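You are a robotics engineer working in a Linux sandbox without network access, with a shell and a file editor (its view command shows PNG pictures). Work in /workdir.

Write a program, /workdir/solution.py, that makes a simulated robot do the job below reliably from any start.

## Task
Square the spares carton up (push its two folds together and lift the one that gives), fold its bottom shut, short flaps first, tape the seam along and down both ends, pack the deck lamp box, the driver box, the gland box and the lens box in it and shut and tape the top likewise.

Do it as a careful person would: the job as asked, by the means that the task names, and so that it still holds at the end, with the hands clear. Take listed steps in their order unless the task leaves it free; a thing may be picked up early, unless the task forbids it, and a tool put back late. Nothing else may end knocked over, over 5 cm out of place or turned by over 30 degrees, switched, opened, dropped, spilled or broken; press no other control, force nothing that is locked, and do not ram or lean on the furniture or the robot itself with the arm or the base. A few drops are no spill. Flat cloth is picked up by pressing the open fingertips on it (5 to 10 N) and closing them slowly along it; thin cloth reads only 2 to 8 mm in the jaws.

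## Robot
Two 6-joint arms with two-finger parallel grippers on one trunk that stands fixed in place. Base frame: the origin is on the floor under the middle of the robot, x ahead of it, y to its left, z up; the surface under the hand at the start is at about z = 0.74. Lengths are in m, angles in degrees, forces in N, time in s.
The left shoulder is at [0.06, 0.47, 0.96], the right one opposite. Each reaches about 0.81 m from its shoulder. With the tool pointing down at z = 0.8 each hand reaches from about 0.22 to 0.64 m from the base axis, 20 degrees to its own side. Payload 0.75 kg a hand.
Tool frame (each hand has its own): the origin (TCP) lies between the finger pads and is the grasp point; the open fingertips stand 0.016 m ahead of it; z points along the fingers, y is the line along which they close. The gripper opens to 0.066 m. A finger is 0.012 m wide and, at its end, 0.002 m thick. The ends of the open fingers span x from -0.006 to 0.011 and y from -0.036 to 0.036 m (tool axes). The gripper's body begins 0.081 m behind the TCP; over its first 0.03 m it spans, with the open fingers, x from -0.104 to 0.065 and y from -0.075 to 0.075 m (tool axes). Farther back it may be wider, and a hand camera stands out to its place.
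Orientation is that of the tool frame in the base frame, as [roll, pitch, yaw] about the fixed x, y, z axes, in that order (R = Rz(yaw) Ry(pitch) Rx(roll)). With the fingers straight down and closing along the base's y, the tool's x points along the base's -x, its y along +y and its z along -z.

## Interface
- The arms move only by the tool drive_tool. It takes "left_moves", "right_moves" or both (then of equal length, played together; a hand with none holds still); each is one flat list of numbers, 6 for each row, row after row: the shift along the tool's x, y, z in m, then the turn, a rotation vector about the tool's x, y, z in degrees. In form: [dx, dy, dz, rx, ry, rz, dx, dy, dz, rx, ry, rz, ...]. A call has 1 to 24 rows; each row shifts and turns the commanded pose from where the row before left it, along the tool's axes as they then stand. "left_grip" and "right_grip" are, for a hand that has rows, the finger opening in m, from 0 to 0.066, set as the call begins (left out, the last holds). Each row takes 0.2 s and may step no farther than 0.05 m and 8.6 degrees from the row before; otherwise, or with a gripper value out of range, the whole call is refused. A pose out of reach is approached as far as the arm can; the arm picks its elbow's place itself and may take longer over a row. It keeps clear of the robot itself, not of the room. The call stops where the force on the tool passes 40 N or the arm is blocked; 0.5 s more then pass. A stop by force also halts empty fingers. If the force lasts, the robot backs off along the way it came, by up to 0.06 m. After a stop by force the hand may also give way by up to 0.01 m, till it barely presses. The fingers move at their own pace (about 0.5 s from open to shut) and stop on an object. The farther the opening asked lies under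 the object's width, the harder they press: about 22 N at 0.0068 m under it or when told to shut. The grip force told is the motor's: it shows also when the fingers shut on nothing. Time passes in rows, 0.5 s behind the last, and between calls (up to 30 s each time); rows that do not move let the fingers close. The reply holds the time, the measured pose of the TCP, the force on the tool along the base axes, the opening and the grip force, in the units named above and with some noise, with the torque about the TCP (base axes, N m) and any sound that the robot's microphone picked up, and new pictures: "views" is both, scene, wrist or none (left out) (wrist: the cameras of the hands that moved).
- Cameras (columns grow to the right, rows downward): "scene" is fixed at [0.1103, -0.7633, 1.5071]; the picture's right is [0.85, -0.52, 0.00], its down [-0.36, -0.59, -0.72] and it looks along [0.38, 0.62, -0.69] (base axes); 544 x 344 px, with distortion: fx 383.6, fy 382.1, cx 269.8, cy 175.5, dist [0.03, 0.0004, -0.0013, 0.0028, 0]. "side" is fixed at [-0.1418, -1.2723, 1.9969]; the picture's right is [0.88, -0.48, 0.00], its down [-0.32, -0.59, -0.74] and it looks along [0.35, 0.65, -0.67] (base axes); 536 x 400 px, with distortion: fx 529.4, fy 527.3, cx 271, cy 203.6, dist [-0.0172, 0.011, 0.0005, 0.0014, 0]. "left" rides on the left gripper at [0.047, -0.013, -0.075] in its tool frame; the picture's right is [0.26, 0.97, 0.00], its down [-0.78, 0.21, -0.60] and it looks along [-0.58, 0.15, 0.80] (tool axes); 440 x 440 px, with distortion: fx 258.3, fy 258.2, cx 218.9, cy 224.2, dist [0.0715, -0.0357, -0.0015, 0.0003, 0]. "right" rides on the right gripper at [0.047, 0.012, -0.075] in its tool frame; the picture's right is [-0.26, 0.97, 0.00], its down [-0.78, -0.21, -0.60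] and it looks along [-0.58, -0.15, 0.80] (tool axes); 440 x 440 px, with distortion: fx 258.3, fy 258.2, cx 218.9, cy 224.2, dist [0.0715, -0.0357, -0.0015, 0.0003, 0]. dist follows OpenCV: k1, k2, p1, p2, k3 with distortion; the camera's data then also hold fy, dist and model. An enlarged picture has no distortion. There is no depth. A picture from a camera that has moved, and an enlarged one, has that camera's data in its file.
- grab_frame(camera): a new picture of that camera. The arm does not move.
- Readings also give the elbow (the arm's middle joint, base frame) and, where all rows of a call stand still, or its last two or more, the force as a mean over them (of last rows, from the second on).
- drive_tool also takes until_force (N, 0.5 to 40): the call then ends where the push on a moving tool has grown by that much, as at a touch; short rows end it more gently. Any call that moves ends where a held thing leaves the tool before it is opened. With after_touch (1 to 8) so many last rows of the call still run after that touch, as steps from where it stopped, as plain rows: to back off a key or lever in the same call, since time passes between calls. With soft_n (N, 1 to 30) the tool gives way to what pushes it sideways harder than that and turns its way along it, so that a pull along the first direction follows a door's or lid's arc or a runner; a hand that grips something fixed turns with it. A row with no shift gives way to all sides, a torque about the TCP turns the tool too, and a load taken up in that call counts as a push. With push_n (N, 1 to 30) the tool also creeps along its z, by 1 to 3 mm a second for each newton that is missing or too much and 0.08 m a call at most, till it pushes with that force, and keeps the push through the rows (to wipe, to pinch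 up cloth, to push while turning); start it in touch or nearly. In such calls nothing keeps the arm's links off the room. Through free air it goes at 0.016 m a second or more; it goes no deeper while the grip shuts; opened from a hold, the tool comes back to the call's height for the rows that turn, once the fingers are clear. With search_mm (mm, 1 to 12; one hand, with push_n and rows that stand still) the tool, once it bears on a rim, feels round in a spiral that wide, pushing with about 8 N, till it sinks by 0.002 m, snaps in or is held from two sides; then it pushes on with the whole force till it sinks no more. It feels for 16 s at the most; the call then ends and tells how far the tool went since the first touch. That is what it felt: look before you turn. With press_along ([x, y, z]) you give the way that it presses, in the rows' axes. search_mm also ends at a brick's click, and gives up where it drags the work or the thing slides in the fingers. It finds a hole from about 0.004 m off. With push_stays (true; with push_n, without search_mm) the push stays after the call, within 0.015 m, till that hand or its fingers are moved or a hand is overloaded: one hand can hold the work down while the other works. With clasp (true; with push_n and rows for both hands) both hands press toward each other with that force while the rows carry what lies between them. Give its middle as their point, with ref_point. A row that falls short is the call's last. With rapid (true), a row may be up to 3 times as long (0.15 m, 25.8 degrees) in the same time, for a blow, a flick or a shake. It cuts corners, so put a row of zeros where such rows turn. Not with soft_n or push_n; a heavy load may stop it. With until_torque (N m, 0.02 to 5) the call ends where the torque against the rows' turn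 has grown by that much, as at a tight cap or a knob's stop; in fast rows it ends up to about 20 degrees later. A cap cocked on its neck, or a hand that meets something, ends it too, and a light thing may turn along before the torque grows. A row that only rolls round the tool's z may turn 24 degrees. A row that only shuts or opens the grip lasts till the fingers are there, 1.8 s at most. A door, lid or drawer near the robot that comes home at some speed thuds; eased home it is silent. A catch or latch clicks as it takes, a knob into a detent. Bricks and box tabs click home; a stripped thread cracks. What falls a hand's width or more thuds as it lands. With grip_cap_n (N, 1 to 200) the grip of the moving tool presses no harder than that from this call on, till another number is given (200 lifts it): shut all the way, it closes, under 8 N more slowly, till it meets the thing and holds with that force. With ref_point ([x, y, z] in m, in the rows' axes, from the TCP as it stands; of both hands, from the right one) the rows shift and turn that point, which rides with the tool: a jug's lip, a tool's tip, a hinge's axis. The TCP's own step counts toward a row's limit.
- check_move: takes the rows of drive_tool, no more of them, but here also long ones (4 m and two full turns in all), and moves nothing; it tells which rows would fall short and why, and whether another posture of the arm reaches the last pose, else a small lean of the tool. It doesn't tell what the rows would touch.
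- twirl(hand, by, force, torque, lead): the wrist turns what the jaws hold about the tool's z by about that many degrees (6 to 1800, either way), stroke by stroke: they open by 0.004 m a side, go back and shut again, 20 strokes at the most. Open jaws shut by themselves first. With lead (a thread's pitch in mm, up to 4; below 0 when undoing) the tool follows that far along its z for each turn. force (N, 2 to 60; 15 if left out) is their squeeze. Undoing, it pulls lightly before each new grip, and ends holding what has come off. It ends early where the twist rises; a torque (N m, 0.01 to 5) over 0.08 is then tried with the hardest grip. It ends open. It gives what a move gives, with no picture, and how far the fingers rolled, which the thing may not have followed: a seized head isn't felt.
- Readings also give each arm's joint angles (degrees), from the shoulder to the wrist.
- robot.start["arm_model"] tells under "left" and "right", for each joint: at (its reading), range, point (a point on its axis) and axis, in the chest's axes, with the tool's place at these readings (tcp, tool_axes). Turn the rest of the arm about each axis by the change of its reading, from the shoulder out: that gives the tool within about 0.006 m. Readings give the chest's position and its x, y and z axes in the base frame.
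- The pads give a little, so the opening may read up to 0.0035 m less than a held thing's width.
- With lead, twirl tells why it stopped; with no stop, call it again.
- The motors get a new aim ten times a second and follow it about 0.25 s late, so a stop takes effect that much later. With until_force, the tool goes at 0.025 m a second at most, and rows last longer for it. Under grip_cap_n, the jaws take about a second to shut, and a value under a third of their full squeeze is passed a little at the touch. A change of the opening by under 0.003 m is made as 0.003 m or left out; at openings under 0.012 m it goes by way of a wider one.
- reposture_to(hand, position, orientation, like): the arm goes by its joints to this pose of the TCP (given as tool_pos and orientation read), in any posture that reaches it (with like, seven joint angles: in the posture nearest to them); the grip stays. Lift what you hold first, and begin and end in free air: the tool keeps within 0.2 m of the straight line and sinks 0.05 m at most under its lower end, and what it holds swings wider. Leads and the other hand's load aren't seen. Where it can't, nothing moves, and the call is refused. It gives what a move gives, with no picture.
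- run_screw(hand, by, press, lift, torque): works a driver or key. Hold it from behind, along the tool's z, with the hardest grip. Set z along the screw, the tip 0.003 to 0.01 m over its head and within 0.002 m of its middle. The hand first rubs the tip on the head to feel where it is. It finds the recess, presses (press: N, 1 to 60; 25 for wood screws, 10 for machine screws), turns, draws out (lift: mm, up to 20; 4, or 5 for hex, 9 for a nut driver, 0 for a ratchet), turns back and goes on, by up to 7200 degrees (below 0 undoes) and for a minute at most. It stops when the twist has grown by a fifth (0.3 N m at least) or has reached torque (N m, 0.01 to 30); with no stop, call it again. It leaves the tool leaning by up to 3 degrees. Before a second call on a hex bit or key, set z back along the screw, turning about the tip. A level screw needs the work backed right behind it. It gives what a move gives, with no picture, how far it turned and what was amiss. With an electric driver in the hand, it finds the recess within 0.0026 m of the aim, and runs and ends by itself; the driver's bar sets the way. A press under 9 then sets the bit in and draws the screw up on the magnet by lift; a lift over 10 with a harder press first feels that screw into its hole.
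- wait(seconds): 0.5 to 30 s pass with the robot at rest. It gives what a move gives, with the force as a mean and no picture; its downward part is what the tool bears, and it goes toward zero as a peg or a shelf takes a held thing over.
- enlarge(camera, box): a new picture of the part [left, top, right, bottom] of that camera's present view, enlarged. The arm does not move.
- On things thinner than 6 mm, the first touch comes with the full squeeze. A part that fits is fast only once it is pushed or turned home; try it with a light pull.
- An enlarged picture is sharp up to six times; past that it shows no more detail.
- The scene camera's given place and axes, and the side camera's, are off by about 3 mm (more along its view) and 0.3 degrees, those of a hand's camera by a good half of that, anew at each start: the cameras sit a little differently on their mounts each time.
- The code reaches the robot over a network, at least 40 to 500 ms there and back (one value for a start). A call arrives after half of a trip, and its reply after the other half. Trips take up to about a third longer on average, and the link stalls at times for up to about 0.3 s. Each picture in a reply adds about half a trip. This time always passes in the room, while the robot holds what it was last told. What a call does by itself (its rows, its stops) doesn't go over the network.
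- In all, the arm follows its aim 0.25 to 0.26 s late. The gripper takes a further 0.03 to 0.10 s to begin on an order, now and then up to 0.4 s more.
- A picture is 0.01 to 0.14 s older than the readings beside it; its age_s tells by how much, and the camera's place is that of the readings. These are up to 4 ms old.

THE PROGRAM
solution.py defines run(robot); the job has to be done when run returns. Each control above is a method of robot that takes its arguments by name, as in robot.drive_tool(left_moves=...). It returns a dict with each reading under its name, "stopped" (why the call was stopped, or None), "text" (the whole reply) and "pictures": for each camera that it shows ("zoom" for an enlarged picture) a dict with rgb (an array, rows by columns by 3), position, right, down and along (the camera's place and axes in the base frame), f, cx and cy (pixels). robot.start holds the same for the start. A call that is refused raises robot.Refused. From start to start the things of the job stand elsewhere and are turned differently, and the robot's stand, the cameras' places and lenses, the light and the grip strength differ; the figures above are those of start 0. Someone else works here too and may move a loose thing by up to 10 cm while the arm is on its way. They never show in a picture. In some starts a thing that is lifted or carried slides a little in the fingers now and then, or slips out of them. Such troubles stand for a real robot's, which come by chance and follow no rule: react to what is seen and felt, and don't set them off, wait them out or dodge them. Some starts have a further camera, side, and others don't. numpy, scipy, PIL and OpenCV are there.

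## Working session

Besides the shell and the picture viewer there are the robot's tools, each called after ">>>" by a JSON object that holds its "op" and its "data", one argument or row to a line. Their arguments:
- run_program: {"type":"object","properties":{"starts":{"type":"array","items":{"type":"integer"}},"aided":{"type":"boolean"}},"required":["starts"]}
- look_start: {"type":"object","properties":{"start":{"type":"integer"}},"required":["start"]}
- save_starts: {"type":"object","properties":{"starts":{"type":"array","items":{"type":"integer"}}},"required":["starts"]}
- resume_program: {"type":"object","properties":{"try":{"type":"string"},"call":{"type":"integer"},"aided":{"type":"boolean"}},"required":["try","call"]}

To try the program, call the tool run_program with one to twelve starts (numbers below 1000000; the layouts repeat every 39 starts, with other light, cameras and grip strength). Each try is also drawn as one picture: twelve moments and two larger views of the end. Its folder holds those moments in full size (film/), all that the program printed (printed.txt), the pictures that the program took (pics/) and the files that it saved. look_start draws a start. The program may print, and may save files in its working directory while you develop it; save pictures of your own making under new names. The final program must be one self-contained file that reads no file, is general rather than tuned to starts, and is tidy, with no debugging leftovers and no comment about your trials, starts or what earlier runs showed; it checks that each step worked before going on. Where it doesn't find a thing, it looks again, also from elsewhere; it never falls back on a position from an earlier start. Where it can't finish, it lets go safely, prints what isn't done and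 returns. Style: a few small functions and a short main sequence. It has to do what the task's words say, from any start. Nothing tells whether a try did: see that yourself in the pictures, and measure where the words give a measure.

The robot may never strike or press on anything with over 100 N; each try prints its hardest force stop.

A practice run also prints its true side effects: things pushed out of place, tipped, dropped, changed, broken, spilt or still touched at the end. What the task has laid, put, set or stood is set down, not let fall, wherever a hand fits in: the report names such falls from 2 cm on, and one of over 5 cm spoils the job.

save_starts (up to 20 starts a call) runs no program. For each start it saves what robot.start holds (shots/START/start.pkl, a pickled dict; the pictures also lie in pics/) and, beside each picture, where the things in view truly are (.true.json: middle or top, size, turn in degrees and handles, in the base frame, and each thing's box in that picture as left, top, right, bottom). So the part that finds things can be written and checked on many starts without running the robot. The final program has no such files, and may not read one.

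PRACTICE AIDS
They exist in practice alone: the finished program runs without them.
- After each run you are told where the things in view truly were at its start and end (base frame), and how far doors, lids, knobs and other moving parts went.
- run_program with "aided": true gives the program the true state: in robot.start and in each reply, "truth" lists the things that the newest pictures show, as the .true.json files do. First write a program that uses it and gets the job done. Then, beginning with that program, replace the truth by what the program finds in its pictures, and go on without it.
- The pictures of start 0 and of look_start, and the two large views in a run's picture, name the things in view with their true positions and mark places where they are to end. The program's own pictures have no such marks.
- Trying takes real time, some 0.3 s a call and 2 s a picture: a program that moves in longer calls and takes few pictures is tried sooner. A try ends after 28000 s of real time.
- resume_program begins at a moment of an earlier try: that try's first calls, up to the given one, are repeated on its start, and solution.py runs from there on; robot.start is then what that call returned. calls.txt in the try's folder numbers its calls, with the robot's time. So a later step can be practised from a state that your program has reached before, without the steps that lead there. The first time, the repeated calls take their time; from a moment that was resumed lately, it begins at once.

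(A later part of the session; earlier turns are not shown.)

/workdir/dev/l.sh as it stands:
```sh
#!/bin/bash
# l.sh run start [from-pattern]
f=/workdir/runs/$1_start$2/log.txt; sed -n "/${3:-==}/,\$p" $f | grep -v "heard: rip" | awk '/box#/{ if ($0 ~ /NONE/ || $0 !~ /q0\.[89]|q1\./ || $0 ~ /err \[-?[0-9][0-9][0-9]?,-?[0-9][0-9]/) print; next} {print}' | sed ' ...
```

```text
truly, at the end (base frame, m): spares carton middle [0.386, -0.109, 0.792], turned -63.0 degrees; deck lamp box middle [0.272, -0.142, 0.767], turned -151.0 degrees; spares carton inside top [0.318, -0.144, 0.748], turned -63.0 degrees; driver box middle [0.382, -0.21, 0.762], turned -151.0 degrees; gland box middle [0.335, -0.106, 0.762], turned 118.0 degrees; lens box middle [0.355, -0.161, 0.759], turned 28.0 degrees; spares carton left top flap middle [0.286, -0.08, 0.839], turned to 90.0 degrees (shut 90.0, open 0.0); spares carton right top flap middle [0.352, -0.212, 0.839], turned to 90.0 degrees (shut 90.0, open 0.0); spares carton left wall middle [0.267, -0.047, 0.792], turned to 88.3 degrees (shut 90.0, open 0.0); spares carton right wall middle [0.37, -0.245, 0.792], turned to 88.3 degrees (shut 90.0, open 0.0); red tape gun middle [0.404, -0.572, 0.769], turned 41.0 degrees; spares carton back top flap middle [0.285, -0.165, 0.843], turned to 89.9 degrees (shut 90.0, open 0.0); spares carton front top flap middle [0.352, -0.126, 0.843], turned to 90.3 degrees (shut 90.0, open 0.0); spares carton left bottom flap middle [0.286, -0.08, 0.745], turned to 89.7 degrees (shut 90.0, open 0.0); spares carton right bottom flap middle [0.352, -0.212, 0.745], turned to 89.7 degrees (shut 90.0, open 0.0); spares carton back wall middle [0.251, -0.183, 0.792], turned to 91.7 degrees (shut 90.0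, open 0.0)
truly, parts that move: spares carton back wall turns from 90 (shut) to 0 (open) degrees: 178 at the start, 45 to 178 on the way, 91.7 at the end; spares carton back bottom flap turns from 90 (shut) to 0 (open) degrees: 0 at the start, 0 to 90.4 on the way, 90 at the end; spares carton front bottom flap turns from 90 (shut) to 0 (open) degrees: 0 at the start, 0 to 90.4 on the way, 90 at the end; spares carton left wall turns from 90 (shut) to 0 (open) degrees: 2 at the start, 2 to 135 on the way, 88.3 at the end; spares carton left bottom flap turns from 90 (shut) to 0 (open) degrees: 0 at the start, -10.9 to 152.9 on the way, 89.7 at the end; spares carton right bottom flap turns from 90 (shut) to 0 (open) degrees: -0 at the start, -11.9 to 153.3 on the way, 89.7 at the end; spares carton back top flap turns from 90 (shut) to 0 (open) degrees: 0 at the start, -0.5 to 90.3 on the way, 89.9 at the end; spares carton left top flap turns from 90 (shut) to 0 (open) degrees: 0 at the start, -12 to 130.2 on the way, 90 at the end
Broke off: a move was cut short (stopped in row 3 (left hand): the held thing left the tool; the commanded pose is now the measured one).
Broke off: a move was cut short (stopped in row 6 (left hand): the held thing left the tool; the commanded pose is now the measured one).
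Broke off: a move was cut short (stopped in row 1 (right hand): the force on the tool passed its limit at 40 N (the readings are from after the stop); the commanded pose is now the measured one).

start 10: the program ran to its end; ended at 1002 s after 585 calls; force stops 0; side effects: none; picture: runs/095_start10/film.png
truly, at the start (base frame, m): spares carton middle [0.38, -0.175, 0.742], turned -90.0 degrees; deck lamp box middle [0.283, 0.039, 0.761], turned -50.0 degrees; spares carton inside top [0.335, -0.175, 0.818], turned -90.0 degrees; driver box middle [0.468, 0.174, 0.755], turned -34.0 degrees; gland box middle [0.332, 0.234, 0.756], turned 122.0 degrees; lens box middle [0.59, 0.064, 0.753], turned 79.0 degrees; spares carton left bottom flap middle [0.295, -0.14, 0.748], turned to 0.0 degrees (shut 90.0, open 0.0); spares carton left wall middle [0.38, -0.14, 0.748], turned to 2.0 degrees (shut 90.0, open 0.0); spares carton front bottom flap middle [0.291, -0.175, 0.742], turned to 0.0 degrees (shut 90.0, open 0.0); spares carton left top flap middle [0.465, -0.14, 0.748], turned to 0.0 degrees (shut 90.0, open 0.0); spares carton back bottom flap middle [0.291, -0.325, 0.751], turned to 0.0 degrees (shut 90.0, open 0.0); spares carton front top flap middle [0.469, -0.175, 0.742], turned to 0.0 degrees (shut 90.0, open 0.0); spares carton back wall middle [0.38, -0.325, 0.751], turned to 178.0 degrees (shut 90.0, open 0.0); spares carton right bottom flap middle [0.295, -0.36, 0.744], turned to -0.0 degrees (shut 90.0, open 0.0); spares carton right wall middle [0.38, -0.36, 0.744], turned to 2.0 degrees (shut 90.0, open 0.0); spares carton back top flap middle [0.469, -0.325, 0.751], turned to 0.0 degrees (shut 90.0, open 0.0)
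truly, at the end (base frame, m): spares carton middle [0.397, -0.115, 0.792], turned -62.0 degrees; deck lamp box middle [0.285, -0.15, 0.767], turned 120.0 degrees; spares carton inside top [0.329, -0.151, 0.748], turned -62.0 degrees; driver box middle [0.392, -0.219, 0.762], turned 31.0 degrees; gland box middle [0.343, -0.114, 0.762], turned 118.0 degrees; lens box middle [0.362, -0.17, 0.759], turned -150.0 degrees; spares carton left top flap middle [0.297, -0.089, 0.839], turned to 90.0 degrees (shut 90.0, open 0.0); spares carton right top flap middle [0.365, -0.22, 0.839], turned to 90.0 degrees (shut 90.0, open 0.0); spares carton left wall middle [0.278, -0.056, 0.792], turned to 87.5 degrees (shut 90.0, open 0.0); spares carton right wall middle [0.384, -0.253, 0.792], turned to 87.5 degrees (shut 90.0, open 0.0); spares carton front top flap middle [0.363, -0.133, 0.843], turned to 90.3 degrees (shut 90.0, open 0.0); red tape gun middle [0.393, -0.582, 0.769], turned 1.0 degrees; spares carton back top flap middle [0.298, -0.175, 0.843], turned to 90.0 degrees (shut 90.0, open 0.0); spares carton left bottom flap middle [0.297, -0.089, 0.745], turned to 89.7 degrees (shut 90.0, open 0.0); spares carton back wall middle [0.265, -0.193, 0.792], turned to 92.5 degrees (shut 90.0, open 0.0); spares carton front bottom flap middle [0.363, -0.133, 0.742], turned to 90.0 degrees (shut 90.0, open 0.0)
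truly, parts that move: spares carton left bottom flap turns from 90 (shut) to 0 (open) degrees: 0 at the start, -10.4 to 147.8 on the way, 89.7 at the end; spares carton left wall turns from 90 (shut) to 0 (open) degrees: 2 at the start, 2 to 135 on the way, 87.5 at the end; spares carton front bottom flap turns from 90 (shut) to 0 (open) degrees: 0 at the start, 0 to 90.3 on the way, 90 at the end; spares carton left top flap turns from 90 (shut) to 0 (open) degrees: 0 at the start, -10.9 to 150.1 on the way, 90 at the end; spares carton back bottom flap turns from 90 (shut) to 0 (open) degrees: 0 at the start, 0 to 90.4 on the way, 90 at the end; spares carton front top flap turns from 90 (shut) to 0 (open) degrees: 0 at the start, -0.9 to 90.3 on the way, 90.3 at the end; spares carton back wall turns from 90 (shut) to 0 (open) degrees: 178 at the start, 45 to 178 on the way, 92.5 at the end; spares carton right bottom flap turns from 90 (shut) to 0 (open) degrees: -0 at the start, -11.5 to 152.7 on the way, 89.7 at the end

start 12: the program ran to its end; ended at 1299 s after 717 calls; force stops 0; side effects: none; picture: runs/095_start12/film.png
truly, at the start (base frame, m): spares carton middle [0.38, -0.225, 0.742], turned -90.0 degrees; deck lamp box middle [0.288, -0.05, 0.761], turned 152.0 degrees; spares carton inside top [0.335, -0.225, 0.818], turned -90.0 degrees; driver box middle [0.463, 0.131, 0.755], turned 50.0 degrees; gland box middle [0.336, 0.159, 0.756], turned 165.0 degrees; lens box middle [0.536, -0.048, 0.753], turned 117.0 degrees; spares carton back wall middle [0.38, -0.375, 0.751], turned to 178.0 degrees (shut 90.0, open 0.0); spares carton back bottom flap middle [0.291, -0.375, 0.751], turned to 0.0 degrees (shut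 90.0, open 0.0); spares carton front bottom flap middle [0.291, -0.225, 0.742], turned to 0.0 degrees (shut 90.0, open 0.0); spares carton right bottom flap middle [0.295, -0.41, 0.744], turned to -0.0 degrees (shut 90.0, open 0.0); spares carton left bottom flap middle [0.295, -0.19, 0.748], turned to 0.0 degrees (shut 90.0, open 0.0); spares carton right wall middle [0.38, -0.41, 0.744], turned to 2.0 degrees (shut 90.0, open 0.0); spares carton left wall middle [0.38, -0.19, 0.748], turned to 2.0 degrees (shut 90.0, open 0.0); spares carton back top flap middle [0.469, -0.375, 0.751], turned to 0.0 degrees (shut 90.0, open 0.0); spares carton front top flap middle [0.469, -0.225, 0.742], turned to 0.0 degrees (shut 90.0, open 0.0); spares carton right top flap middle [0.465, -0.41, 0.744], turned to -0.0 degrees (shut 90.0, open 0.0)
truly, at the end (base frame, m): spares carton middle [0.39, -0.11, 0.792], turned -66.0 degrees; deck lamp box middle [0.277, -0.139, 0.767], turned -64.0 degrees; spares carton inside top [0.32, -0.142, 0.748], turned -66.0 degrees; driver box middle [0.376, -0.208, 0.762], turned -156.0 degrees; gland box middle [0.336, -0.106, 0.762], turned -65.0 degrees; lens box middle [0.34, -0.124, 0.795], turned -155.0 degrees; spares carton left top flap middle [0.292, -0.077, 0.838], turned to 91.1 degrees (shut 90.0, open 0.0); spares carton right top flap middle [0.35, -0.212, 0.839], turned to 90.1 degrees (shut 90.0, open 0.0); spares carton left wall middle [0.275, -0.043, 0.792], turned to 87.6 degrees (shut 90.0, open 0.0); spares carton right wall middle [0.367, -0.247, 0.792], turned to 87.6 degrees (shut 90.0, open 0.0); spares carton back top flap middle [0.287, -0.163, 0.843], turned to 90.0 degrees (shut 90.0, open 0.0); spares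 carton front top flap middle [0.355, -0.126, 0.843], turned to 90.3 degrees (shut 90.0, open 0.0); spares carton left bottom flap middle [0.292, -0.077, 0.745], turned to 89.7 degrees (shut 90.0, open 0.0); spares carton back wall middle [0.252, -0.179, 0.792], turned to 92.4 degrees (shut 90.0, open 0.0); red tape gun middle [0.392, -0.642, 0.769], turned 8.0 degrees; spares carton back bottom flap middle [0.287, -0.163, 0.742], turned to 90.0 degrees (shut 90.0, open 0.0)
truly, parts that move: spares carton back wall turns from 90 (shut) to 0 (open) degrees: 178 at the start, 45 to 178 on the way, 92.4 at the end; spares carton back bottom flap turns from 90 (shut) to 0 (open) degrees: 0 at the start, 0 to 90.4 on the way, 90 at the end; spares carton front bottom flap turns from 90 (shut) to 0 (open) degrees: 0 at the start, 0 to 90.4 on the way, 90 at the end; spares carton right bottom flap turns from 90 (shut) to 0 (open) degrees: -0 at the start, -10.8 to 153.5 on the way, 89.7 at the end; spares carton left bottom flap turns from 90 (shut) to 0 (open) degrees: 0 at the start, -10.3 to 151.8 on the way, 89.7 at the end; spares carton right wall turns from 90 (shut) to 0 (open) degrees: 2 at the start, 2 to 135 on the way, 87.6 at the end; spares carton left wall turns from 90 (shut) to 0 (open) degrees: 2 at the start, 2 to 135 on the way, 87.6 at the end; spares carton back top flap turns from 90 (shut) to 0 (open) degrees: 0 at the start, -0.4 to 90.3 on the way, 90 at the end
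Broke off: the fingers missed the gland box.
Broke off: a move was cut short (stopped in row 8 (right hand): the held thing left the tool; the commanded pose is now the measured one).

start 16: the program ran to its end; ended at 1430 s after 709 calls; force stops 1, the hardest at 42 N; side effects: none; picture: runs/095_start16/film.png
truly, at the start (base frame, m): spares carton middle [0.289, -0.263, 0.742], turned -59.0 degrees; deck lamp box middle [0.426, 0.06, 0.761], turned -112.0 degrees; spares carton inside top [0.251, -0.286, 0.818], turned -59.0 degrees; driver box middle [0.544, -0.016, 0.755], turned 65.0 degrees; gland box middle [0.304, -0.01, 0.756], turned 165.0 degrees; lens box middle [0.405, -0.056, 0.753], turned 167.0 degrees; spares carton back wall middle [0.367, -0.391, 0.751], turned to 178.0 degrees (shut 90.0, open 0.0); spares carton back bottom flap middle [0.291, -0.437, 0.751], turned to 0.0 degrees (shut 90.0, open 0.0); spares carton back top flap middle [0.443, -0.344, 0.751], turned to 0.0 degrees (shut 90.0, open 0.0); spares carton right wall middle [0.385, -0.421, 0.744], turned to 2.0 degrees (shut 90.0, open 0.0); spares carton left wall middle [0.27, -0.233, 0.748], turned to 2.0 degrees (shut 90.0, open 0.0); spares carton right bottom flap middle [0.313, -0.465, 0.744], turned to -0.0 degrees (shut 90.0, open 0.0); spares carton right top flap middle [0.458, -0.376, 0.744], turned to -0.0 degrees (shut 90.0, open 0.0); spares carton left top flap middle [0.343, -0.189, 0.748], turned to 0.0 degrees (shut 90.0, open 0.0); spares carton front bottom flap middle [0.213, -0.309, 0.742], turned to 0.0 degrees (shut 90.0, open 0.0); spares carton front top flap middle [0.365, -0.217, 0.742], turned to 0.0 degrees (shut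 90.0, open 0.0)
truly, at the end (base frame, m): spares carton middle [0.383, -0.115, 0.792], turned -64.0 degrees; deck lamp box middle [0.265, -0.147, 0.767], turned 118.0 degrees; spares carton inside top [0.314, -0.149, 0.748], turned -64.0 degrees; driver box middle [0.372, -0.218, 0.762], turned -153.0 degrees; gland box middle [0.33, -0.113, 0.762], turned -63.0 degrees; lens box middle [0.351, -0.165, 0.759], turned -154.0 degrees; spares carton left top flap middle [0.283, -0.084, 0.839], turned to 90.0 degrees (shut 90.0, open 0.0); spares carton right top flap middle [0.346, -0.217, 0.839], turned to 90.0 degrees (shut 90.0, open 0.0); spares carton left wall middle [0.266, -0.05, 0.792], turned to 88.2 degrees (shut 90.0, open 0.0); spares carton right wall middle [0.364, -0.251, 0.792], turned to 88.2 degrees (shut 90.0, open 0.0); spares carton back top flap middle [0.281, -0.17, 0.843], turned to 89.9 degrees (shut 90.0, open 0.0); spares carton front top flap middle [0.349, -0.132, 0.843], turned to 90.3 degrees (shut 90.0, open 0.0); red tape gun middle [0.341, -0.618, 0.769], turned 1.0 degrees; spares carton left bottom flap middle [0.283, -0.084, 0.745], turned to 89.7 degrees (shut 90.0, open 0.0); spares carton right bottom flap middle [0.346, -0.217, 0.745], turned to 89.7 degrees (shut 90.0, open 0.0); spares carton back wall middle [0.247, -0.187, 0.792], turned to 91.8 degrees (shut 90.0, open 0.0)
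truly, parts that move: spares carton back wall turns from 90 (shut) to 0 (open) degrees: 178 at the start, 45 to 178 on the way, 91.8 at the end; spares carton back bottom flap turns from 90 (shut) to 0 (open) degrees: 0 at the start, 0 to 90.4 on the way, 90 at the end; spares carton back top flap turns from 90 (shut) to 0 (open) degrees: 0 at the start, -0.5 to 90.3 on the way, 89.9 at the end; spares carton right wall turns from 90 (shut) to 0 (open) degrees: 2 at the start, 2 to 135 on the way, 88.2 at the end; spares carton left wall turns from 90 (shut) to 0 (open) degrees: 2 at the start, 2 to 135 on the way, 88.2 at the end; spares carton right bottom flap turns from 90 (shut) to 0 (open) degrees: -0 at the start, -11.2 to 153.7 on the way, 89.7 at the end; spares carton right top flap turns from 90 (shut) to 0 (open) degrees: -0 at the start, -11.3 to 144 on the way, 90 at the end; spares carton left top flap turns from 90 (shut) to 0 (open) degrees: 0 at the start, -11.6 to 130.2 on the way, 90 at the end
Broke off: the fingers missed the lens box.
Broke off: a move was cut short (stopped in row 1 (right hand): the force on the tool passed its limit at 42 N (the readings are from after the stop); the commanded pose is now the measured one).

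start 19: the program ran to its end; ended at 1238 s after 641 calls; force stops 1, the hardest at 40 N; side effects: none; picture: runs/095_start19/film.png
truly, at the start (base frame, m): spares carton middle [0.336, -0.204, 0.742], turned -62.0 degrees; deck lamp box middle [0.463, 0.004, 0.761], turned -157.0 degrees; spares carton inside top [0.297, -0.225, 0.818], turned -62.0 degrees; driver box middle [0.383, 0.165, 0.755], turned 116.0 degrees; gland box middle [0.559, -0.107, 0.756], turned -143.0 degrees; lens box middle [0.559, 0.104, 0.753], turned -65.0 degrees; spares carton back top flap middle [0.485, -0.294, 0.751], turned to 0.0 degrees (shut 90.0, open 0.0); spares carton back wall middle [0.407, -0.336, 0.751], turned to 178.0 degrees (shut 90.0, open 0.0); spares carton back bottom flap middle [0.328, -0.378, 0.751], turned to 0.0 degrees (shut 90.0, open 0.0); leaflet middle [0.733, -0.345, 0.873], turned -85.0 degrees; spares carton front top flap middle [0.414, -0.162, 0.742], turned to 0.0 degrees (shut 90.0, open 0.0); spares carton left top flap middle [0.394, -0.133, 0.748], turned to 0.0 degrees (shut 90.0, open 0.0); spares carton left wall middle [0.319, -0.173, 0.748], turned to 2.0 degrees (shut 90.0, open 0.0); red tape gun middle [0.4, -0.579, 0.769], turned 20.0 degrees; spares carton front bottom flap middle [0.258, -0.246, 0.742], turned to 0.0 degrees (shut 90.0, open 0.0); spares carton left bottom flap middle [0.245, -0.213, 0.748], turned to 0.0 degrees (shut 90.0, open 0.0)
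truly, at the end (base frame, m): spares carton middle [0.39, -0.097, 0.792], turned -63.0 degrees; deck lamp box middle [0.27, -0.133, 0.767], turned 29.0 degrees; spares carton inside top [0.322, -0.131, 0.748], turned -63.0 degrees; driver box middle [0.382, -0.2, 0.762], turned -151.0 degrees; gland box middle [0.334, -0.098, 0.762], turned -63.0 degrees; lens box middle [0.355, -0.151, 0.759], turned 27.0 degrees; spares carton right top flap middle [0.355, -0.199, 0.839], turned to 90.0 degrees (shut 90.0, open 0.0); spares carton left top flap middle [0.29, -0.067, 0.839], turned to 90.0 degrees (shut 90.0, open 0.0); spares carton right wall middle [0.373, -0.233, 0.792], turned to 88.3 degrees (shut 90.0, open 0.0); spares carton left wall middle [0.272, -0.034, 0.792], turned to 88.3 degrees (shut 90.0, open 0.0); spares carton back top flap middle [0.289, -0.153, 0.843], turned to 89.9 degrees (shut 90.0, open 0.0); spares carton front top flap middle [0.356, -0.114, 0.843], turned to 90.3 degrees (shut 90.0, open 0.0); red tape gun middle [0.39, -0.59, 0.769], turned 19.0 degrees; spares carton back wall middle [0.255, -0.17, 0.792], turned to 91.7 degrees (shut 90.0, open 0.0); spares carton left bottom flap middle [0.29, -0.067, 0.745], turned to 89.7 degrees (shut 90.0, open 0.0); leaflet middle [0.733, -0.345, 0.873], turned -85.0 degrees
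truly, parts that move: spares carton back top flap turns from 90 (shut) to 0 (open) degrees: 0 at the start, -0.6 to 90.3 on the way, 89.9 at the end; spares carton back wall turns from 90 (shut) to 0 (open) degrees: 178 at the start, 45 to 178 on the way, 91.7 at the end; spares carton back bottom flap turns from 90 (shut) to 0 (open) degrees: 0 at the start, -0.2 to 90.4 on the way, 90 at the end; spares carton front top flap turns from 90 (shut) to 0 (open) degrees: 0 at the start, 0 to 90.3 on the way, 90.3 at the end; spares carton left top flap turns from 90 (shut) to 0 (open) degrees: 0 at the start, -12.1 to 130.2 on the way, 90 at the end; spares carton left wall turns from 90 (shut) to 0 (open) degrees: 2 at the start, 2 to 135 on the way, 88.3 at the end; spares carton front bottom flap turns from 90 (shut) to 0 (open) degrees: 0 at the start, 0 to 90.3 on the way, 90 at the end; spares carton left bottom flap turns from 90 (shut) to 0 (open) degrees: 0 at the start, -11.9 to 146.5 on the way, 89.7 at the end
Broke off: a move was cut short (stopped in row 1 (right hand): the force on the tool passed its limit at 40 N (the readings are from after the stop); the commanded pose is now the measured one).

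start 21: the program ran to its end; ended at 1072 s after 602 calls; force stops 0; side effects: none; picture: runs/095_start21/film.png
truly, at the start (base frame, m): spares carton middle [0.397, -0.179, 0.742], turned -87.0 degrees; deck lamp box middle [0.326, 0.042, 0.761], turned 19.0 degrees; spares carton inside top [0.352, -0.181, 0.818], turned -87.0 degrees; driver box middle [0.545, 0.003, 0.755], turned -16.0 degrees; gland box middle [0.392, 0.143, 0.756], turned -121.0 degrees; lens box middle [0.574, 0.193, 0.753], turned 15.0 degrees; spares carton left wall middle [0.395, -0.144, 0.748], turned to 2.0 degrees (shut 90.0, open 0.0); spares carton left bottom flap middle [0.31, -0.148, 0.748], turned to 0.0 degrees (shut 90.0, open 0.0); spares carton front bottom flap middle [0.308, -0.183, 0.742], turned to 0.0 degrees (shut 90.0, open 0.0); spares carton back wall middle [0.404, -0.328, 0.751], turned to 178.0 degrees (shut 90.0, open 0.0); spares carton left top flap middle [0.48, -0.139, 0.748], turned to 0.0 degrees (shut 90.0, open 0.0); spares carton front top flap middle [0.485, -0.174, 0.742], turned to 0.0 degrees (shut 90.0, open 0.0); spares carton back bottom flap middle [0.315, -0.333, 0.751], turned to 0.0 degrees (shut 90.0, open 0.0); spares carton back top flap middle [0.493, -0.324, 0.751], turned to 0.0 degrees (shut 90.0, open 0.0); spares carton right wall middle [0.406, -0.364, 0.744], turned to 2.0 degrees (shut 90.0, open 0.0); spares carton right bottom flap middle [0.321, -0.368, 0.744], turned to -0.0 degrees (shut 90.0, open 0.0)
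truly, at the end (base frame, m): spares carton middle [0.388, -0.1, 0.792], turned -63.0 degrees; deck lamp box middle [0.273, -0.133, 0.767], turned -150.0 degrees; spares carton inside top [0.32, -0.135, 0.748], turned -63.0 degrees; driver box middle [0.381, -0.203, 0.762], turned 29.0 degrees; gland box middle [0.335, -0.096, 0.762], turned -62.0 degrees; lens box middle [0.356, -0.152, 0.759], turned 28.0 degrees; spares carton left top flap middle [0.289, -0.072, 0.838], turned to 91.3 degrees (shut 90.0, open 0.0); spares carton right top flap middle [0.354, -0.204, 0.839], turned to 90.1 degrees (shut 90.0, open 0.0); spares carton left wall middle [0.27, -0.038, 0.792], turned to 87.6 degrees (shut 90.0, open 0.0); spares carton right wall middle [0.372, -0.237, 0.792], turned to 87.6 degrees (shut 90.0, open 0.0); spares carton back top flap middle [0.288, -0.158, 0.843], turned to 90.0 degrees (shut 90.0, open 0.0); spares carton front top flap middle [0.354, -0.117, 0.843], turned to 90.3 degrees (shut 90.0, open 0.0); red tape gun middle [0.489, -0.566, 0.769], turned -3.0 degrees; spares carton left bottom flap middle [0.289, -0.072, 0.745], turned to 89.7 degrees (shut 90.0, open 0.0); spares carton back wall middle [0.254, -0.176, 0.792], turned to 92.4 degrees (shut 90.0, open 0.0); spares carton back bottom flap middle [0.288, -0.158, 0.742], turned to 90.0 degrees (shut 90.0, open 0.0)
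truly, parts that move: spares carton left wall turns from 90 (shut) to 0 (open) degrees: 2 at the start, 2 to 135 on the way, 87.6 at the end; spares carton left bottom flap turns from 90 (shut) to 0 (open) degrees: 0 at the start, -11 to 146.8 on the way, 89.7 at the end; spares carton front bottom flap turns from 90 (shut) to 0 (open) degrees: 0 at the start, 0 to 90.4 on the way, 90 at the end; spares carton back wall turns from 90 (shut) to 0 (open) degrees: 178 at the start, 45 to 178 on the way, 92.4 at the end; spares carton left top flap turns from 90 (shut) to 0 (open) degrees: 0 at the start, -11.2 to 152.1 on the way, 91.3 at the end; spares carton front top flap turns from 90 (shut) to 0 (open) degrees: 0 at the start, 0 to 90.3 on the way, 90.3 at the end; spares carton back bottom flap turns from 90 (shut) to 0 (open) degrees: 0 at the start, 0 to 90.4 on the way, 90 at the end; spares carton back top flap turns from 90 (shut) to 0 (open) degrees: 0 at the start, -0.3 to 90.4 on the way, 90 at the end
Broke off: the fingers missed the lens box.

start 23: the program ran to its end; ended at 1045 s after 571 calls; force stops 0; side effects: none; picture: runs/095_start23/film.png
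truly, at the start (base frame, m): spares carton middle [0.43, -0.21, 0.742], turned -113.0 degrees; deck lamp box middle [0.284, 0.218, 0.761], turned -123.0 degrees; spares carton inside top [0.389, -0.192, 0.818], turned -113.0 degrees; driver box middle [0.284, -0.056, 0.755], turned -58.0 degrees; gland box middle [0.396, 0.019, 0.756], turned -47.0 degrees; lens box middle [0.369, 0.163, 0.753], turned 104.0 degrees; spares carton back bottom flap middle [0.29, -0.313, 0.751], turned to 0.0 degrees (shut 90.0, open 0.0); spares carton back wall middle [0.372, -0.348, 0.751], turned to 178.0 degrees (shut 90.0, open 0.0); spares carton front bottom flap middle [0.348, -0.175, 0.742], turned to 0.0 degrees (shut 90.0, open 0.0); spares carton left bottom flap middle [0.365, -0.144, 0.748], turned to 0.0 degrees (shut 90.0, open 0.0); spares carton left wall middle [0.444, -0.177, 0.748], turned to 2.0 degrees (shut 90.0, open 0.0); spares carton back top flap middle [0.454, -0.382, 0.751], turned to 0.0 degrees (shut 90.0, open 0.0); spares carton front top flap middle [0.512, -0.244, 0.742], turned to 0.0 degrees (shut 90.0, open 0.0); spares carton left top flap middle [0.522, -0.21, 0.748], turned to 0.0 degrees (shut 90.0, open 0.0); leaflet middle [0.681, -0.211, 0.873], turned -98.0 degrees
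truly, at the end (base frame, m): spares carton middle [0.392, -0.106, 0.792], turned -66.0 degrees; deck lamp box middle [0.28, -0.135, 0.767], turned 26.0 degrees; spares carton inside top [0.322, -0.137, 0.748], turned -66.0 degrees; driver box middle [0.38, -0.208, 0.762], turned 25.0 degrees; gland box middle [0.339, -0.099, 0.762], turned 115.0 degrees; lens box middle [0.357, -0.157, 0.759], turned -154.0 degrees; spares carton left top flap middle [0.294, -0.072, 0.839], turned to 90.0 degrees (shut 90.0, open 0.0); spares carton right top flap middle [0.351, -0.208, 0.839], turned to 90.0 degrees (shut 90.0, open 0.0); spares carton left wall middle [0.277, -0.038, 0.792], turned to 87.5 degrees (shut 90.0, open 0.0); spares carton right wall middle [0.368, -0.242, 0.792], turned to 87.5 degrees (shut 90.0, open 0.0); spares carton front top flap middle [0.357, -0.122, 0.843], turned to 90.3 degrees (shut 90.0, open 0.0); spares carton back top flap middle [0.289, -0.159, 0.843], turned to 90.0 degrees (shut 90.0, open 0.0); spares carton left bottom flap middle [0.294, -0.072, 0.745], turned to 89.7 degrees (shut 90.0, open 0.0); spares carton back wall middle [0.254, -0.174, 0.792], turned to 92.5 degrees (shut 90.0, open 0.0); red tape gun middle [0.427, -0.688, 0.769], turned 19.0 degrees; spares carton front bottom flap middle [0.357, -0.122, 0.742], turned to 90.0 degrees (shut 90.0, open 0.0)
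truly, parts that move: spares carton back bottom flap turns from 90 (shut) to 0 (open) degrees: 0 at the start, 0 to 90.4 on the way, 90 at the end; spares carton back wall turns from 90 (shut) to 0 (open) degrees: 178 at the start, 45 to 178 on the way, 92.5 at the end; spares carton front bottom flap turns from 90 (shut) to 0 (open) degrees: 0 at the start, 0 to 90.3 on the way, 90 at the end; spares carton left bottom flap turns from 90 (shut) to 0 (open) degrees: 0 at the start, -9.6 to 144.8 on the way, 89.7 at the end; spares carton left wall turns from 90 (shut) to 0 (open) degrees: 2 at the start, 2 to 135 on the way, 87.5 at the end; spares carton back top flap turns from 90 (shut) to 0 (open) degrees: 0 at the start, 0 to 90.3 on the way, 90 at the end; spares carton front top flap turns from 90 (shut) to 0 (open) degrees: 0 at the start, -0.1 to 90.3 on the way, 90.3 at the end; spares carton left top flap turns from 90 (shut) to 0 (open) degrees: 0 at the start, -10 to 149.8 on the way, 90 at the end
Broke off: the fingers missed the driver box.

start 25: the program ran to its end; ended at 1192 s after 550 calls; force stops 0; side effects: none; picture: runs/095_start25/film.png
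truly, at the start (base frame, m): spares carton middle [0.352, -0.149, 0.742], turned -78.0 degrees; deck lamp box middle [0.307, 0.135, 0.761], turned -174.0 degrees; spares carton inside top [0.308, -0.159, 0.818], turned -78.0 degrees; driver box middle [0.36, 0.265, 0.755], turned 132.0 degrees; gland box middle [0.434, 0.127, 0.756], turned -44.0 degrees; lens box middle [0.551, 0.145, 0.753], turned 76.0 degrees; spares carton back wall middle [0.383, -0.296, 0.751], turned to 178.0 degrees (shut 90.0, open 0.0); spares carton back top flap middle [0.47, -0.278, 0.751], turned to 0.0 degrees (shut 90.0, open 0.0); spares carton right wall middle [0.39, -0.331, 0.744], turned to 2.0 degrees (shut 90.0, open 0.0); spares carton right top flap middle [0.473, -0.313, 0.744], turned to -0.0 degrees (shut 90.0, open 0.0); spares carton back bottom flap middle [0.296, -0.314, 0.751], turned to 0.0 degrees (shut 90.0, open 0.0); spares carton right bottom flap middle [0.307, -0.348, 0.744], turned to -0.0 degrees (shut 90.0, open 0.0); spares carton front top flap middle [0.439, -0.131, 0.742], turned to 0.0 degrees (shut 90.0, open 0.0); spares carton left wall middle [0.345, -0.115, 0.748], turned to 2.0 degrees (shut 90.0, open 0.0); spares carton left top flap middle [0.428, -0.098, 0.748], turned to 0.0 degrees (shut 90.0, open 0.0); spares carton front bottom flap middle [0.265, -0.168, 0.742], turned to 0.0 degrees (shut 90.0, open 0.0)
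truly, at the end (base frame, m): spares carton middle [0.407, -0.104, 0.792], turned -60.0 degrees; deck lamp box middle [0.297, -0.144, 0.767], turned 31.0 degrees; spares carton inside top [0.341, -0.143, 0.748], turned -60.0 degrees; driver box middle [0.41, -0.205, 0.762], turned -147.0 degrees; gland box middle [0.354, -0.105, 0.762], turned -58.0 degrees; lens box middle [0.378, -0.159, 0.759], turned -148.0 degrees; spares carton left top flap middle [0.307, -0.081, 0.839], turned to 90.7 degrees (shut 90.0, open 0.0); spares carton right top flap middle [0.379, -0.21, 0.839], turned to 90.1 degrees (shut 90.0, open 0.0); spares carton left wall middle [0.286, -0.049, 0.792], turned to 87.5 degrees (shut 90.0, open 0.0); spares carton right wall middle [0.399, -0.242, 0.792], turned to 87.5 degrees (shut 90.0, open 0.0); spares carton back top flap middle [0.311, -0.168, 0.843], turned to 89.9 degrees (shut 90.0, open 0.0); red tape gun middle [0.528, -0.516, 0.769], turned 16.0 degrees; spares carton front top flap middle [0.374, -0.123, 0.843], turned to 90.3 degrees (shut 90.0, open 0.0); spares carton left bottom flap middle [0.307, -0.081, 0.745], turned to 89.7 degrees (shut 90.0, open 0.0); spares carton right bottom flap middle [0.379, -0.21, 0.745], turned to 89.7 degrees (shut 90.0, open 0.0); spares carton back wall middle [0.278, -0.187, 0.792], turned to 92.5 degrees (shut 90.0, open 0.0)
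truly, parts that move: spares carton back wall turns from 90 (shut) to 0 (open) degrees: 178 at the start, 45 to 178 on the way, 92.5 at the end; spares carton back top flap turns from 90 (shut) to 0 (open) degrees: 0 at the start, -0.1 to 90.3 on the way, 89.9 at the end; spares carton right wall turns from 90 (shut) to 0 (open) degrees: 2 at the start, 2 to 135 on the way, 87.5 at the end; spares carton right top flap turns from 90 (shut) to 0 (open) degrees: -0 at the start, -10.7 to 143.9 on the way, 90.1 at the end; spares carton back bottom flap turns from 90 (shut) to 0 (open) degrees: 0 at the start, 0 to 90.4 on the way, 90 at the end; spares carton right bottom flap turns from 90 (shut) to 0 (open) degrees: -0 at the start, -10.1 to 153.8 on the way, 89.7 at the end; spares carton front top flap turns from 90 (shut) to 0 (open) degrees: 0 at the start, -1 to 90.3 on the way, 90.3 at the end; spares carton left wall turns from 90 (shut) to 0 (open) degrees: 2 at the start, 2 to 135 on the way, 87.5 at the end

start 1046: the program ran to its end; ended at 1911 s after 1158 calls; force stops 1, the hardest at 42 N; side effects: none; picture: runs/095_start1046/film.png
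truly, at the start (base frame, m): spares carton middle [0.447, -0.157, 0.742], turned -83.0 degrees; deck lamp box middle [0.496, 0.138, 0.761], turned 96.0 degrees; spares carton inside top [0.403, -0.162, 0.818], turned -83.0 degrees; driver box middle [0.637, 0.247, 0.755], turned 37.0 degrees; gland box middle [0.405, 0.18, 0.756], turned -146.0 degrees; lens box middle [0.511, 0.032, 0.753], turned -110.0 degrees; spares carton left bottom flap middle [0.359, -0.133, 0.748], turned to 0.0 degrees (shut 90.0, open 0.0); spares carton front bottom flap middle [0.359, -0.168, 0.742], turned to 0.0 degrees (shut 90.0, open 0.0); spares carton left wall middle [0.443, -0.122, 0.748], turned to 2.0 degrees (shut 90.0, open 0.0); spares carton back bottom flap middle [0.377, -0.317, 0.751], turned to 0.0 degrees (shut 90.0, open 0.0); spares carton back wall middle [0.466, -0.306, 0.751], turned to 178.0 degrees (shut 90.0, open 0.0); spares carton left top flap middle [0.527, -0.112, 0.748], turned to 0.0 degrees (shut 90.0, open 0.0); spares carton front top flap middle [0.535, -0.146, 0.742], turned to 0.0 degrees (shut 90.0, open 0.0); spares carton right wall middle [0.47, -0.341, 0.744], turned to 2.0 degrees (shut 90.0, open 0.0); spares carton back top flap middle [0.554, -0.295, 0.751], turned to 0.0 degrees (shut 90.0, open 0.0)
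truly, at the end (base frame, m): spares carton middle [0.469, 0.048, 0.792], turned -82.0 degrees; deck lamp box middle [0.351, 0.282, 0.761], turned 180.0 degrees; spares carton inside top [0.393, 0.037, 0.748], turned -82.0 degrees; driver box middle [0.428, -0.045, 0.762], turned 8.0 degrees; gland box middle [0.418, 0.069, 0.762], turned -81.0 degrees; lens box middle [0.418, 0.011, 0.759], turned 9.0 degrees; spares carton left top flap middle [0.377, 0.146, 0.877], turned to -0.8 degrees (shut 90.0, open 0.0); spares carton front top flap middle [0.469, 0.048, 0.881], turned to 0.2 degrees (shut 90.0, open 0.0); spares carton back top flap middle [0.318, 0.02, 0.882], turned to 1.0 degrees (shut 90.0, open 0.0); spares carton left wall middle [0.377, 0.145, 0.793], turned to 87.7 degrees (shut 90.0, open 0.0); spares carton right top flap middle [0.41, -0.077, 0.877], turned to -1.1 degrees (shut 90.0, open 0.0); spares carton back wall middle [0.318, 0.02, 0.793], turned to 92.3 degrees (shut 90.0, open 0.0); spares carton left bottom flap middle [0.384, 0.107, 0.746], turned to 89.7 degrees (shut 90.0, open 0.0); spares carton right wall middle [0.409, -0.076, 0.793], turned to 87.7 degrees (shut 90.0, open 0.0); spares carton front bottom flap middle [0.431, 0.043, 0.742], turned to 89.9 degrees (shut 90.0, open 0.0); spares carton back bottom flap middle [0.355, 0.026, 0.742], turned to 89.9 degrees (shut 90.0, open 0.0)
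truly, parts that move: spares carton left bottom flap turns from 90 (shut) to 0 (open) degrees: 0 at the start, -12.7 to 147.2 on the way, 89.7 at the end; spares carton front bottom flap turns from 90 (shut) to 0 (open) degrees: 0 at the start, 0 to 90.3 on the way, 89.9 at the end; spares carton left wall turns from 90 (shut) to 0 (open) degrees: 2 at the start, 2 to 135 on the way, 87.7 at the end; spares carton back bottom flap turns from 90 (shut) to 0 (open) degrees: 0 at the start, 0 to 90.3 on the way, 89.9 at the end; spares carton back wall turns from 90 (shut) to 0 (open) degrees: 178 at the start, 45 to 178 on the way, 92.3 at the end; spares carton left top flap turns from 90 (shut) to 0 (open) degrees: 0 at the start, -14.1 to 0 on the way, -0.8 at the end; spares carton front top flap turns from 90 (shut) to 0 (open) degrees: 0 at the start, 0 to 4.9 on the way, 0.2 at the end; spares carton right wall turns from 90 (shut) to 0 (open) degrees: 2 at the start, 2 to 135 on the way, 87.7 at the end
Broke off: a place is out of the left arm's reach.
Broke off: a place is out of the left arm's reach.
Broke off: a place is out of the left arm's reach.
Broke off: a place is out of the left arm's reach.
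Broke off: a move was cut short (stopped in row 1 (left hand): the force on the tool passed its limit at 42 N (the readings are from after the stop); the commanded pose is now the measured one).
Broke off: a place is out of the left arm's reach.
Broke off: a place is out of the left arm's reach.
Broke off: a place is out of the left arm's reach.
Broke off: a place is out of the left arm's reach.
Broke off: a place is out of the left arm's reach.
Broke off: a place is out of the left arm's reach.
Broke off: a place is out of the left arm's reach.
Broke off: a place is out of the left arm's reach.
Broke off: a place is out of the left arm's reach.
Broke off: a place is out of the left arm's reach.

start 1048: the program ran to its end; ended at 1303 s after 648 calls; force stops 0; side effects: none; picture: runs/095_start1048/film.png
truly, at the start (base frame, m): spares carton middle [0.485, -0.167, 0.742], turned -89.0 degrees; deck lamp box middle [0.269, 0.015, 0.761], turned -114.0 degrees; spares carton inside top [0.441, -0.168, 0.818], turned -89.0 degrees; driver box middle [0.298, 0.187, 0.755], turned -112.0 degrees; gland box middle [0.515, 0.129, 0.756], turned 15.0 degrees; lens box middle [0.631, 0.069, 0.753], turned 157.0 degrees; spares carton back bottom flap middle [0.399, -0.319, 0.751], turned to 0.0 degrees (shut 90.0, open 0.0); spares carton front bottom flap middle [0.396, -0.169, 0.742], turned to 0.0 degrees (shut 90.0, open 0.0); spares carton left bottom flap middle [0.4, -0.134, 0.748], turned to 0.0 degrees (shut 90.0, open 0.0); spares carton right bottom flap middle [0.403, -0.354, 0.744], turned to -0.0 degrees (shut 90.0, open 0.0); spares carton back wall middle [0.488, -0.317, 0.751], turned to 178.0 degrees (shut 90.0, open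 0.0); spares carton left wall middle [0.485, -0.132, 0.748], turned to 2.0 degrees (shut 90.0, open 0.0); spares carton right wall middle [0.488, -0.353, 0.744], turned to 2.0 degrees (shut 90.0, open 0.0); spares carton back top flap middle [0.577, -0.316, 0.751], turned to 0.0 degrees (shut 90.0, open 0.0); spares carton front top flap middle [0.574, -0.166, 0.742], turned to 0.0 degrees (shut 90.0, open 0.0); spares carton left top flap middle [0.569, -0.131, 0.748], turned to 0.0 degrees (shut 90.0, open 0.0)
truly, at the end (base frame, m): spares carton middle [0.395, -0.092, 0.792], turned -69.0 degrees; deck lamp box middle [0.279, -0.116, 0.767], turned 24.0 degrees; spares carton inside top [0.324, -0.12, 0.748], turned -69.0 degrees; driver box middle [0.377, -0.193, 0.762], turned 23.0 degrees; gland box middle [0.342, -0.084, 0.762], turned 113.0 degrees; lens box middle [0.355, -0.141, 0.759], turned -157.0 degrees; spares carton left top flap middle [0.299, -0.054, 0.839], turned to 90.0 degrees (shut 90.0, open 0.0); spares carton right top flap middle [0.35, -0.192, 0.839], turned to 90.0 degrees (shut 90.0, open 0.0); spares carton left wall middle [0.284, -0.019, 0.792], turned to 87.5 degrees (shut 90.0, open 0.0); spares carton right wall middle [0.366, -0.227, 0.792], turned to 87.5 degrees (shut 90.0, open 0.0); spares carton back top flap middle [0.29, -0.14, 0.843], turned to 89.9 degrees (shut 90.0, open 0.0); spares carton front top flap middle [0.359, -0.106, 0.843], turned to 90.3 degrees (shut 90.0, open 0.0); red tape gun middle [0.464, -0.574, 0.769], turned -6.0 degrees; spares carton left bottom flap middle [0.299, -0.054, 0.745], turned to 89.7 degrees (shut 90.0, open 0.0); spares carton back wall middle [0.254, -0.154, 0.792], turned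 to 92.5 degrees (shut 90.0, open 0.0); spares carton back bottom flap middle [0.29, -0.14, 0.742], turned to 90.0 degrees (shut 90.0, open 0.0)
truly, parts that move: spares carton back bottom flap turns from 90 (shut) to 0 (open) degrees: 0 at the start, 0 to 90.4 on the way, 90 at the end; spares carton front bottom flap turns from 90 (shut) to 0 (open) degrees: 0 at the start, 0 to 90.3 on the way, 90 at the end; spares carton left bottom flap turns from 90 (shut) to 0 (open) degrees: 0 at the start, -9.6 to 147 on the way, 89.7 at the end; spares carton right bottom flap turns from 90 (shut) to 0 (open) degrees: -0 at the start, -10.2 to 153.2 on the way, 89.7 at the end; spares carton back wall turns from 90 (shut) to 0 (open) degrees: 178 at the start, 45 to 178 on the way, 92.5 at the end; spares carton left wall turns from 90 (shut) to 0 (open) degrees: 2 at the start, 2 to 135 on the way, 87.5 at the end; spares carton right wall turns from 90 (shut) to 0 (open) degrees: 2 at the start, 2 to 135 on the way, 87.5 at the end; spares carton back top flap turns from 90 (shut) to 0 (open) degrees: 0 at the start, 0 to 90.3 on the way, 89.9 at the end
Broke off: a move was cut short (out of reach).
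Broke off: the fingers missed the deck lamp box.
```

```bash
cd /workdir; for s in 2 5 8 10 12 16 19 21 23 25 1046 1048; do echo "#### $s $(grep -m1 mode runs/095_start$s/log.txt) $(grep -m1 'edge 0' runs/095_start$s/log.txt)"; dev/l.sh 095 $s | grep -E -B1 "passed its limit|out of reach" | cut -c1-170 | head -12;  dev/l.sh 095 $s | grep -E "askew 14|taped#|^    [a-z]{4} \[" | tr '\n' ';' | tr -s ' '; echo; done
```

```text
#### 2 mode 1   edge 0.196
 taped#298 True [1. 1. 1.]; deck [22,-42,27] 1 5; driv [-86,19,22] 2 0; glan [32,25,22] 1 7; lens [-30,22,20] 0 8; taped#774 True [1. 1. 1.];
#### 5 mode 0   edge 0.212
 >#541 t1030 fold_long_flap right
#565 L[437,-74,841] e[0,0,0] F[5,-2,0] w0 R[299,-152,875] e[0,0,0] F[-4,-2,7] w1 stopped in row 1 (right hand): the force on the tool passed its limit at 43 N  | bbf 90 b
  CLEAR a move was cut short (stopped in row 1 (right hand): the force on the tool passed its limit at 43 N )
--
 >#581 t1094 fold_long_flap right
#598 L[440,-73,841] e[0,0,0] F[4,0,0] w0 R[305,-157,877] e[0,0,0] F[-3,-2,2] w0 stopped in row 1 (right hand): the force on the tool passed its limit at 40 N  | bbf 90 bt
  CLEAR a move was cut short (stopped in row 1 (right hand): the force on the tool passed its limit at 40 N )
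 askew 14 w21.8; taped#403 True [1. 1. 1.]; deck [29,-39,28] 0 7; driv [-85,27,22] 0 0; glan [29,36,22] 0 6; lens [-31,24,20] -1 7; taped#855 True [1. 1. 1.];
#### 8 mode 0   edge 0.172
 >#472 t823 fold_long_flap right
#486 L[424,-89,842] e[0,0,0] F[0,1,1] w0 R[299,-168,886] e[0,0,0] F[-2,0,4] w1 stopped in row 1 (right hand): the force on the tool passed its limit at 40 N  | bbf 90 btf
  CLEAR a move was cut short (stopped in row 1 (right hand): the force on the tool passed its limit at 40 N )
 askew 14 w21.8; taped#300 True [1. 1. 1.]; deck [27,-39,27] 0 6; driv [-86,27,22] 2 0; glan [31,33,22] 0 7; lens [-31,24,20] 0 8; taped#627 True [1. 1. 1.];
#### 10 mode 3   edge 0.204
 taped#310 True [1. 1. 1.]; deck [27,-38,27] 0 6; driv [-86,22,22] 2 0; glan [31,30,22] -1 6; lens [-30,20,19] 0 8; taped#577 True [1. 1. 1.];
#### 12 mode 3   edge 0.204
 taped#359 True [1. 1. 1.]; deck [25,-37,27] 0 6; driv [-81,24,22] 1 0; glan [31,30,23] 0 7; lens [14,22,56] 2 11; taped#627 False [1. 0.12 1. ]; taped#707 True [1. 1. 1.];
#### 16 mode 1   edge 0.172
 >#530 t1082 fold_long_flap right
#551 L[419,-90,841] e[0,0,0] F[0,2,2] w0 R[280,-162,882] e[0,0,0] F[-6,-4,12] w1 stopped in row 1 (right hand): the force on the tool passed its limit at 42 N  | bbf 90 b
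  CLEAR a move was cut short (stopped in row 1 (right hand): the force on the tool passed its limit at 42 N )
 taped#327 True [1. 1. 1.]; deck [28,-42,27] 0 7; driv [-84,23,22] 0 0; glan [30,32,22] -1 6; lens [-30,25,19] -1 7; taped#703 True [1. 1. 1.];
#### 19 mode 3   edge 0.200
 >#460 t902 fold_long_flap right
#480 L[432,-79,842] e[0,0,0] F[2,0,-1] w0 R[292,-158,884] e[0,0,0] F[-3,0,5] w0 stopped in row 1 (right hand): the force on the tool passed its limit at 40 N  | bbf 90 bt
  CLEAR a move was cut short (stopped in row 1 (right hand): the force on the tool passed its limit at 40 N )
 taped#324 True [1. 1. 1.]; deck [27,-44,27] 0 6; driv [-86,24,22] 2 0; glan [28,28,22] -1 6; lens [-32,21,20] 0 8; taped#635 True [1. 1. 1.];
#### 21 mode 1   edge 0.200
 taped#277 True [1. 1. 1.]; deck [27,-41,27] 2 7; driv [-85,23,22] 1 0; glan [32,32,22] 0 7; lens [-31,24,20] 0 8; taped#595 True [1. 1. 1.];
#### 23 mode 3   edge 0.204
 taped#308 True [1. 1. 1.]; deck [24,-37,27] 0 6; driv [-86,25,22] 1 0; glan [32,31,23] 0 7; lens [-31,24,20] 1 8; taped#563 True [1. 1. 1.];
#### 25 mode 0   edge 0.256
 askew 14 w19.6; taped#272 True [1. 1. 1.]; deck [26,-39,27] 0 6; driv [-85,27,22] 3 0; glan [30,29,22] 1 6; lens [-31,23,20] 1 8; taped#541 True [1. 1. 1.];
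#### 1046 mode 1   edge 0.304
 >#549 t941 park deck lamp box
#553 L[421,138,801] e[0,0,0] F[-3,4,2] stopped in row 1 (left hand): the force on the tool passed its limit at 42 N  | bbf 90 fbf 90 lbf 90 rw 88 c[0.445,-0.076,0.792] y-
  CLEAR a move was cut short (stopped in row 1 (left hand): the force on the tool passed its limit at 42 N )
 taped#333 True [1. 1. 1.];
#### 1048 mode 3   edge 0.204
 >#282 t552 tumble
   ! #284 left hand out of reach, approached as far as the arm can: row 9 (row 9: the arm can't take that pose from this posture; short by 0.008 m and 4.0 degre
  CLEAR a move was cut short (out of reach)
 taped#282 True [1. 1. 1.]; deck [25,-39,27] 0 6; driv [-85,24,22] 1 0; glan [32,30,22] 0 7; lens [-30,23,20] 0 8; taped#570 False [1. 0.12 1. ]; taped#639 True [1. 1. 1.];
```

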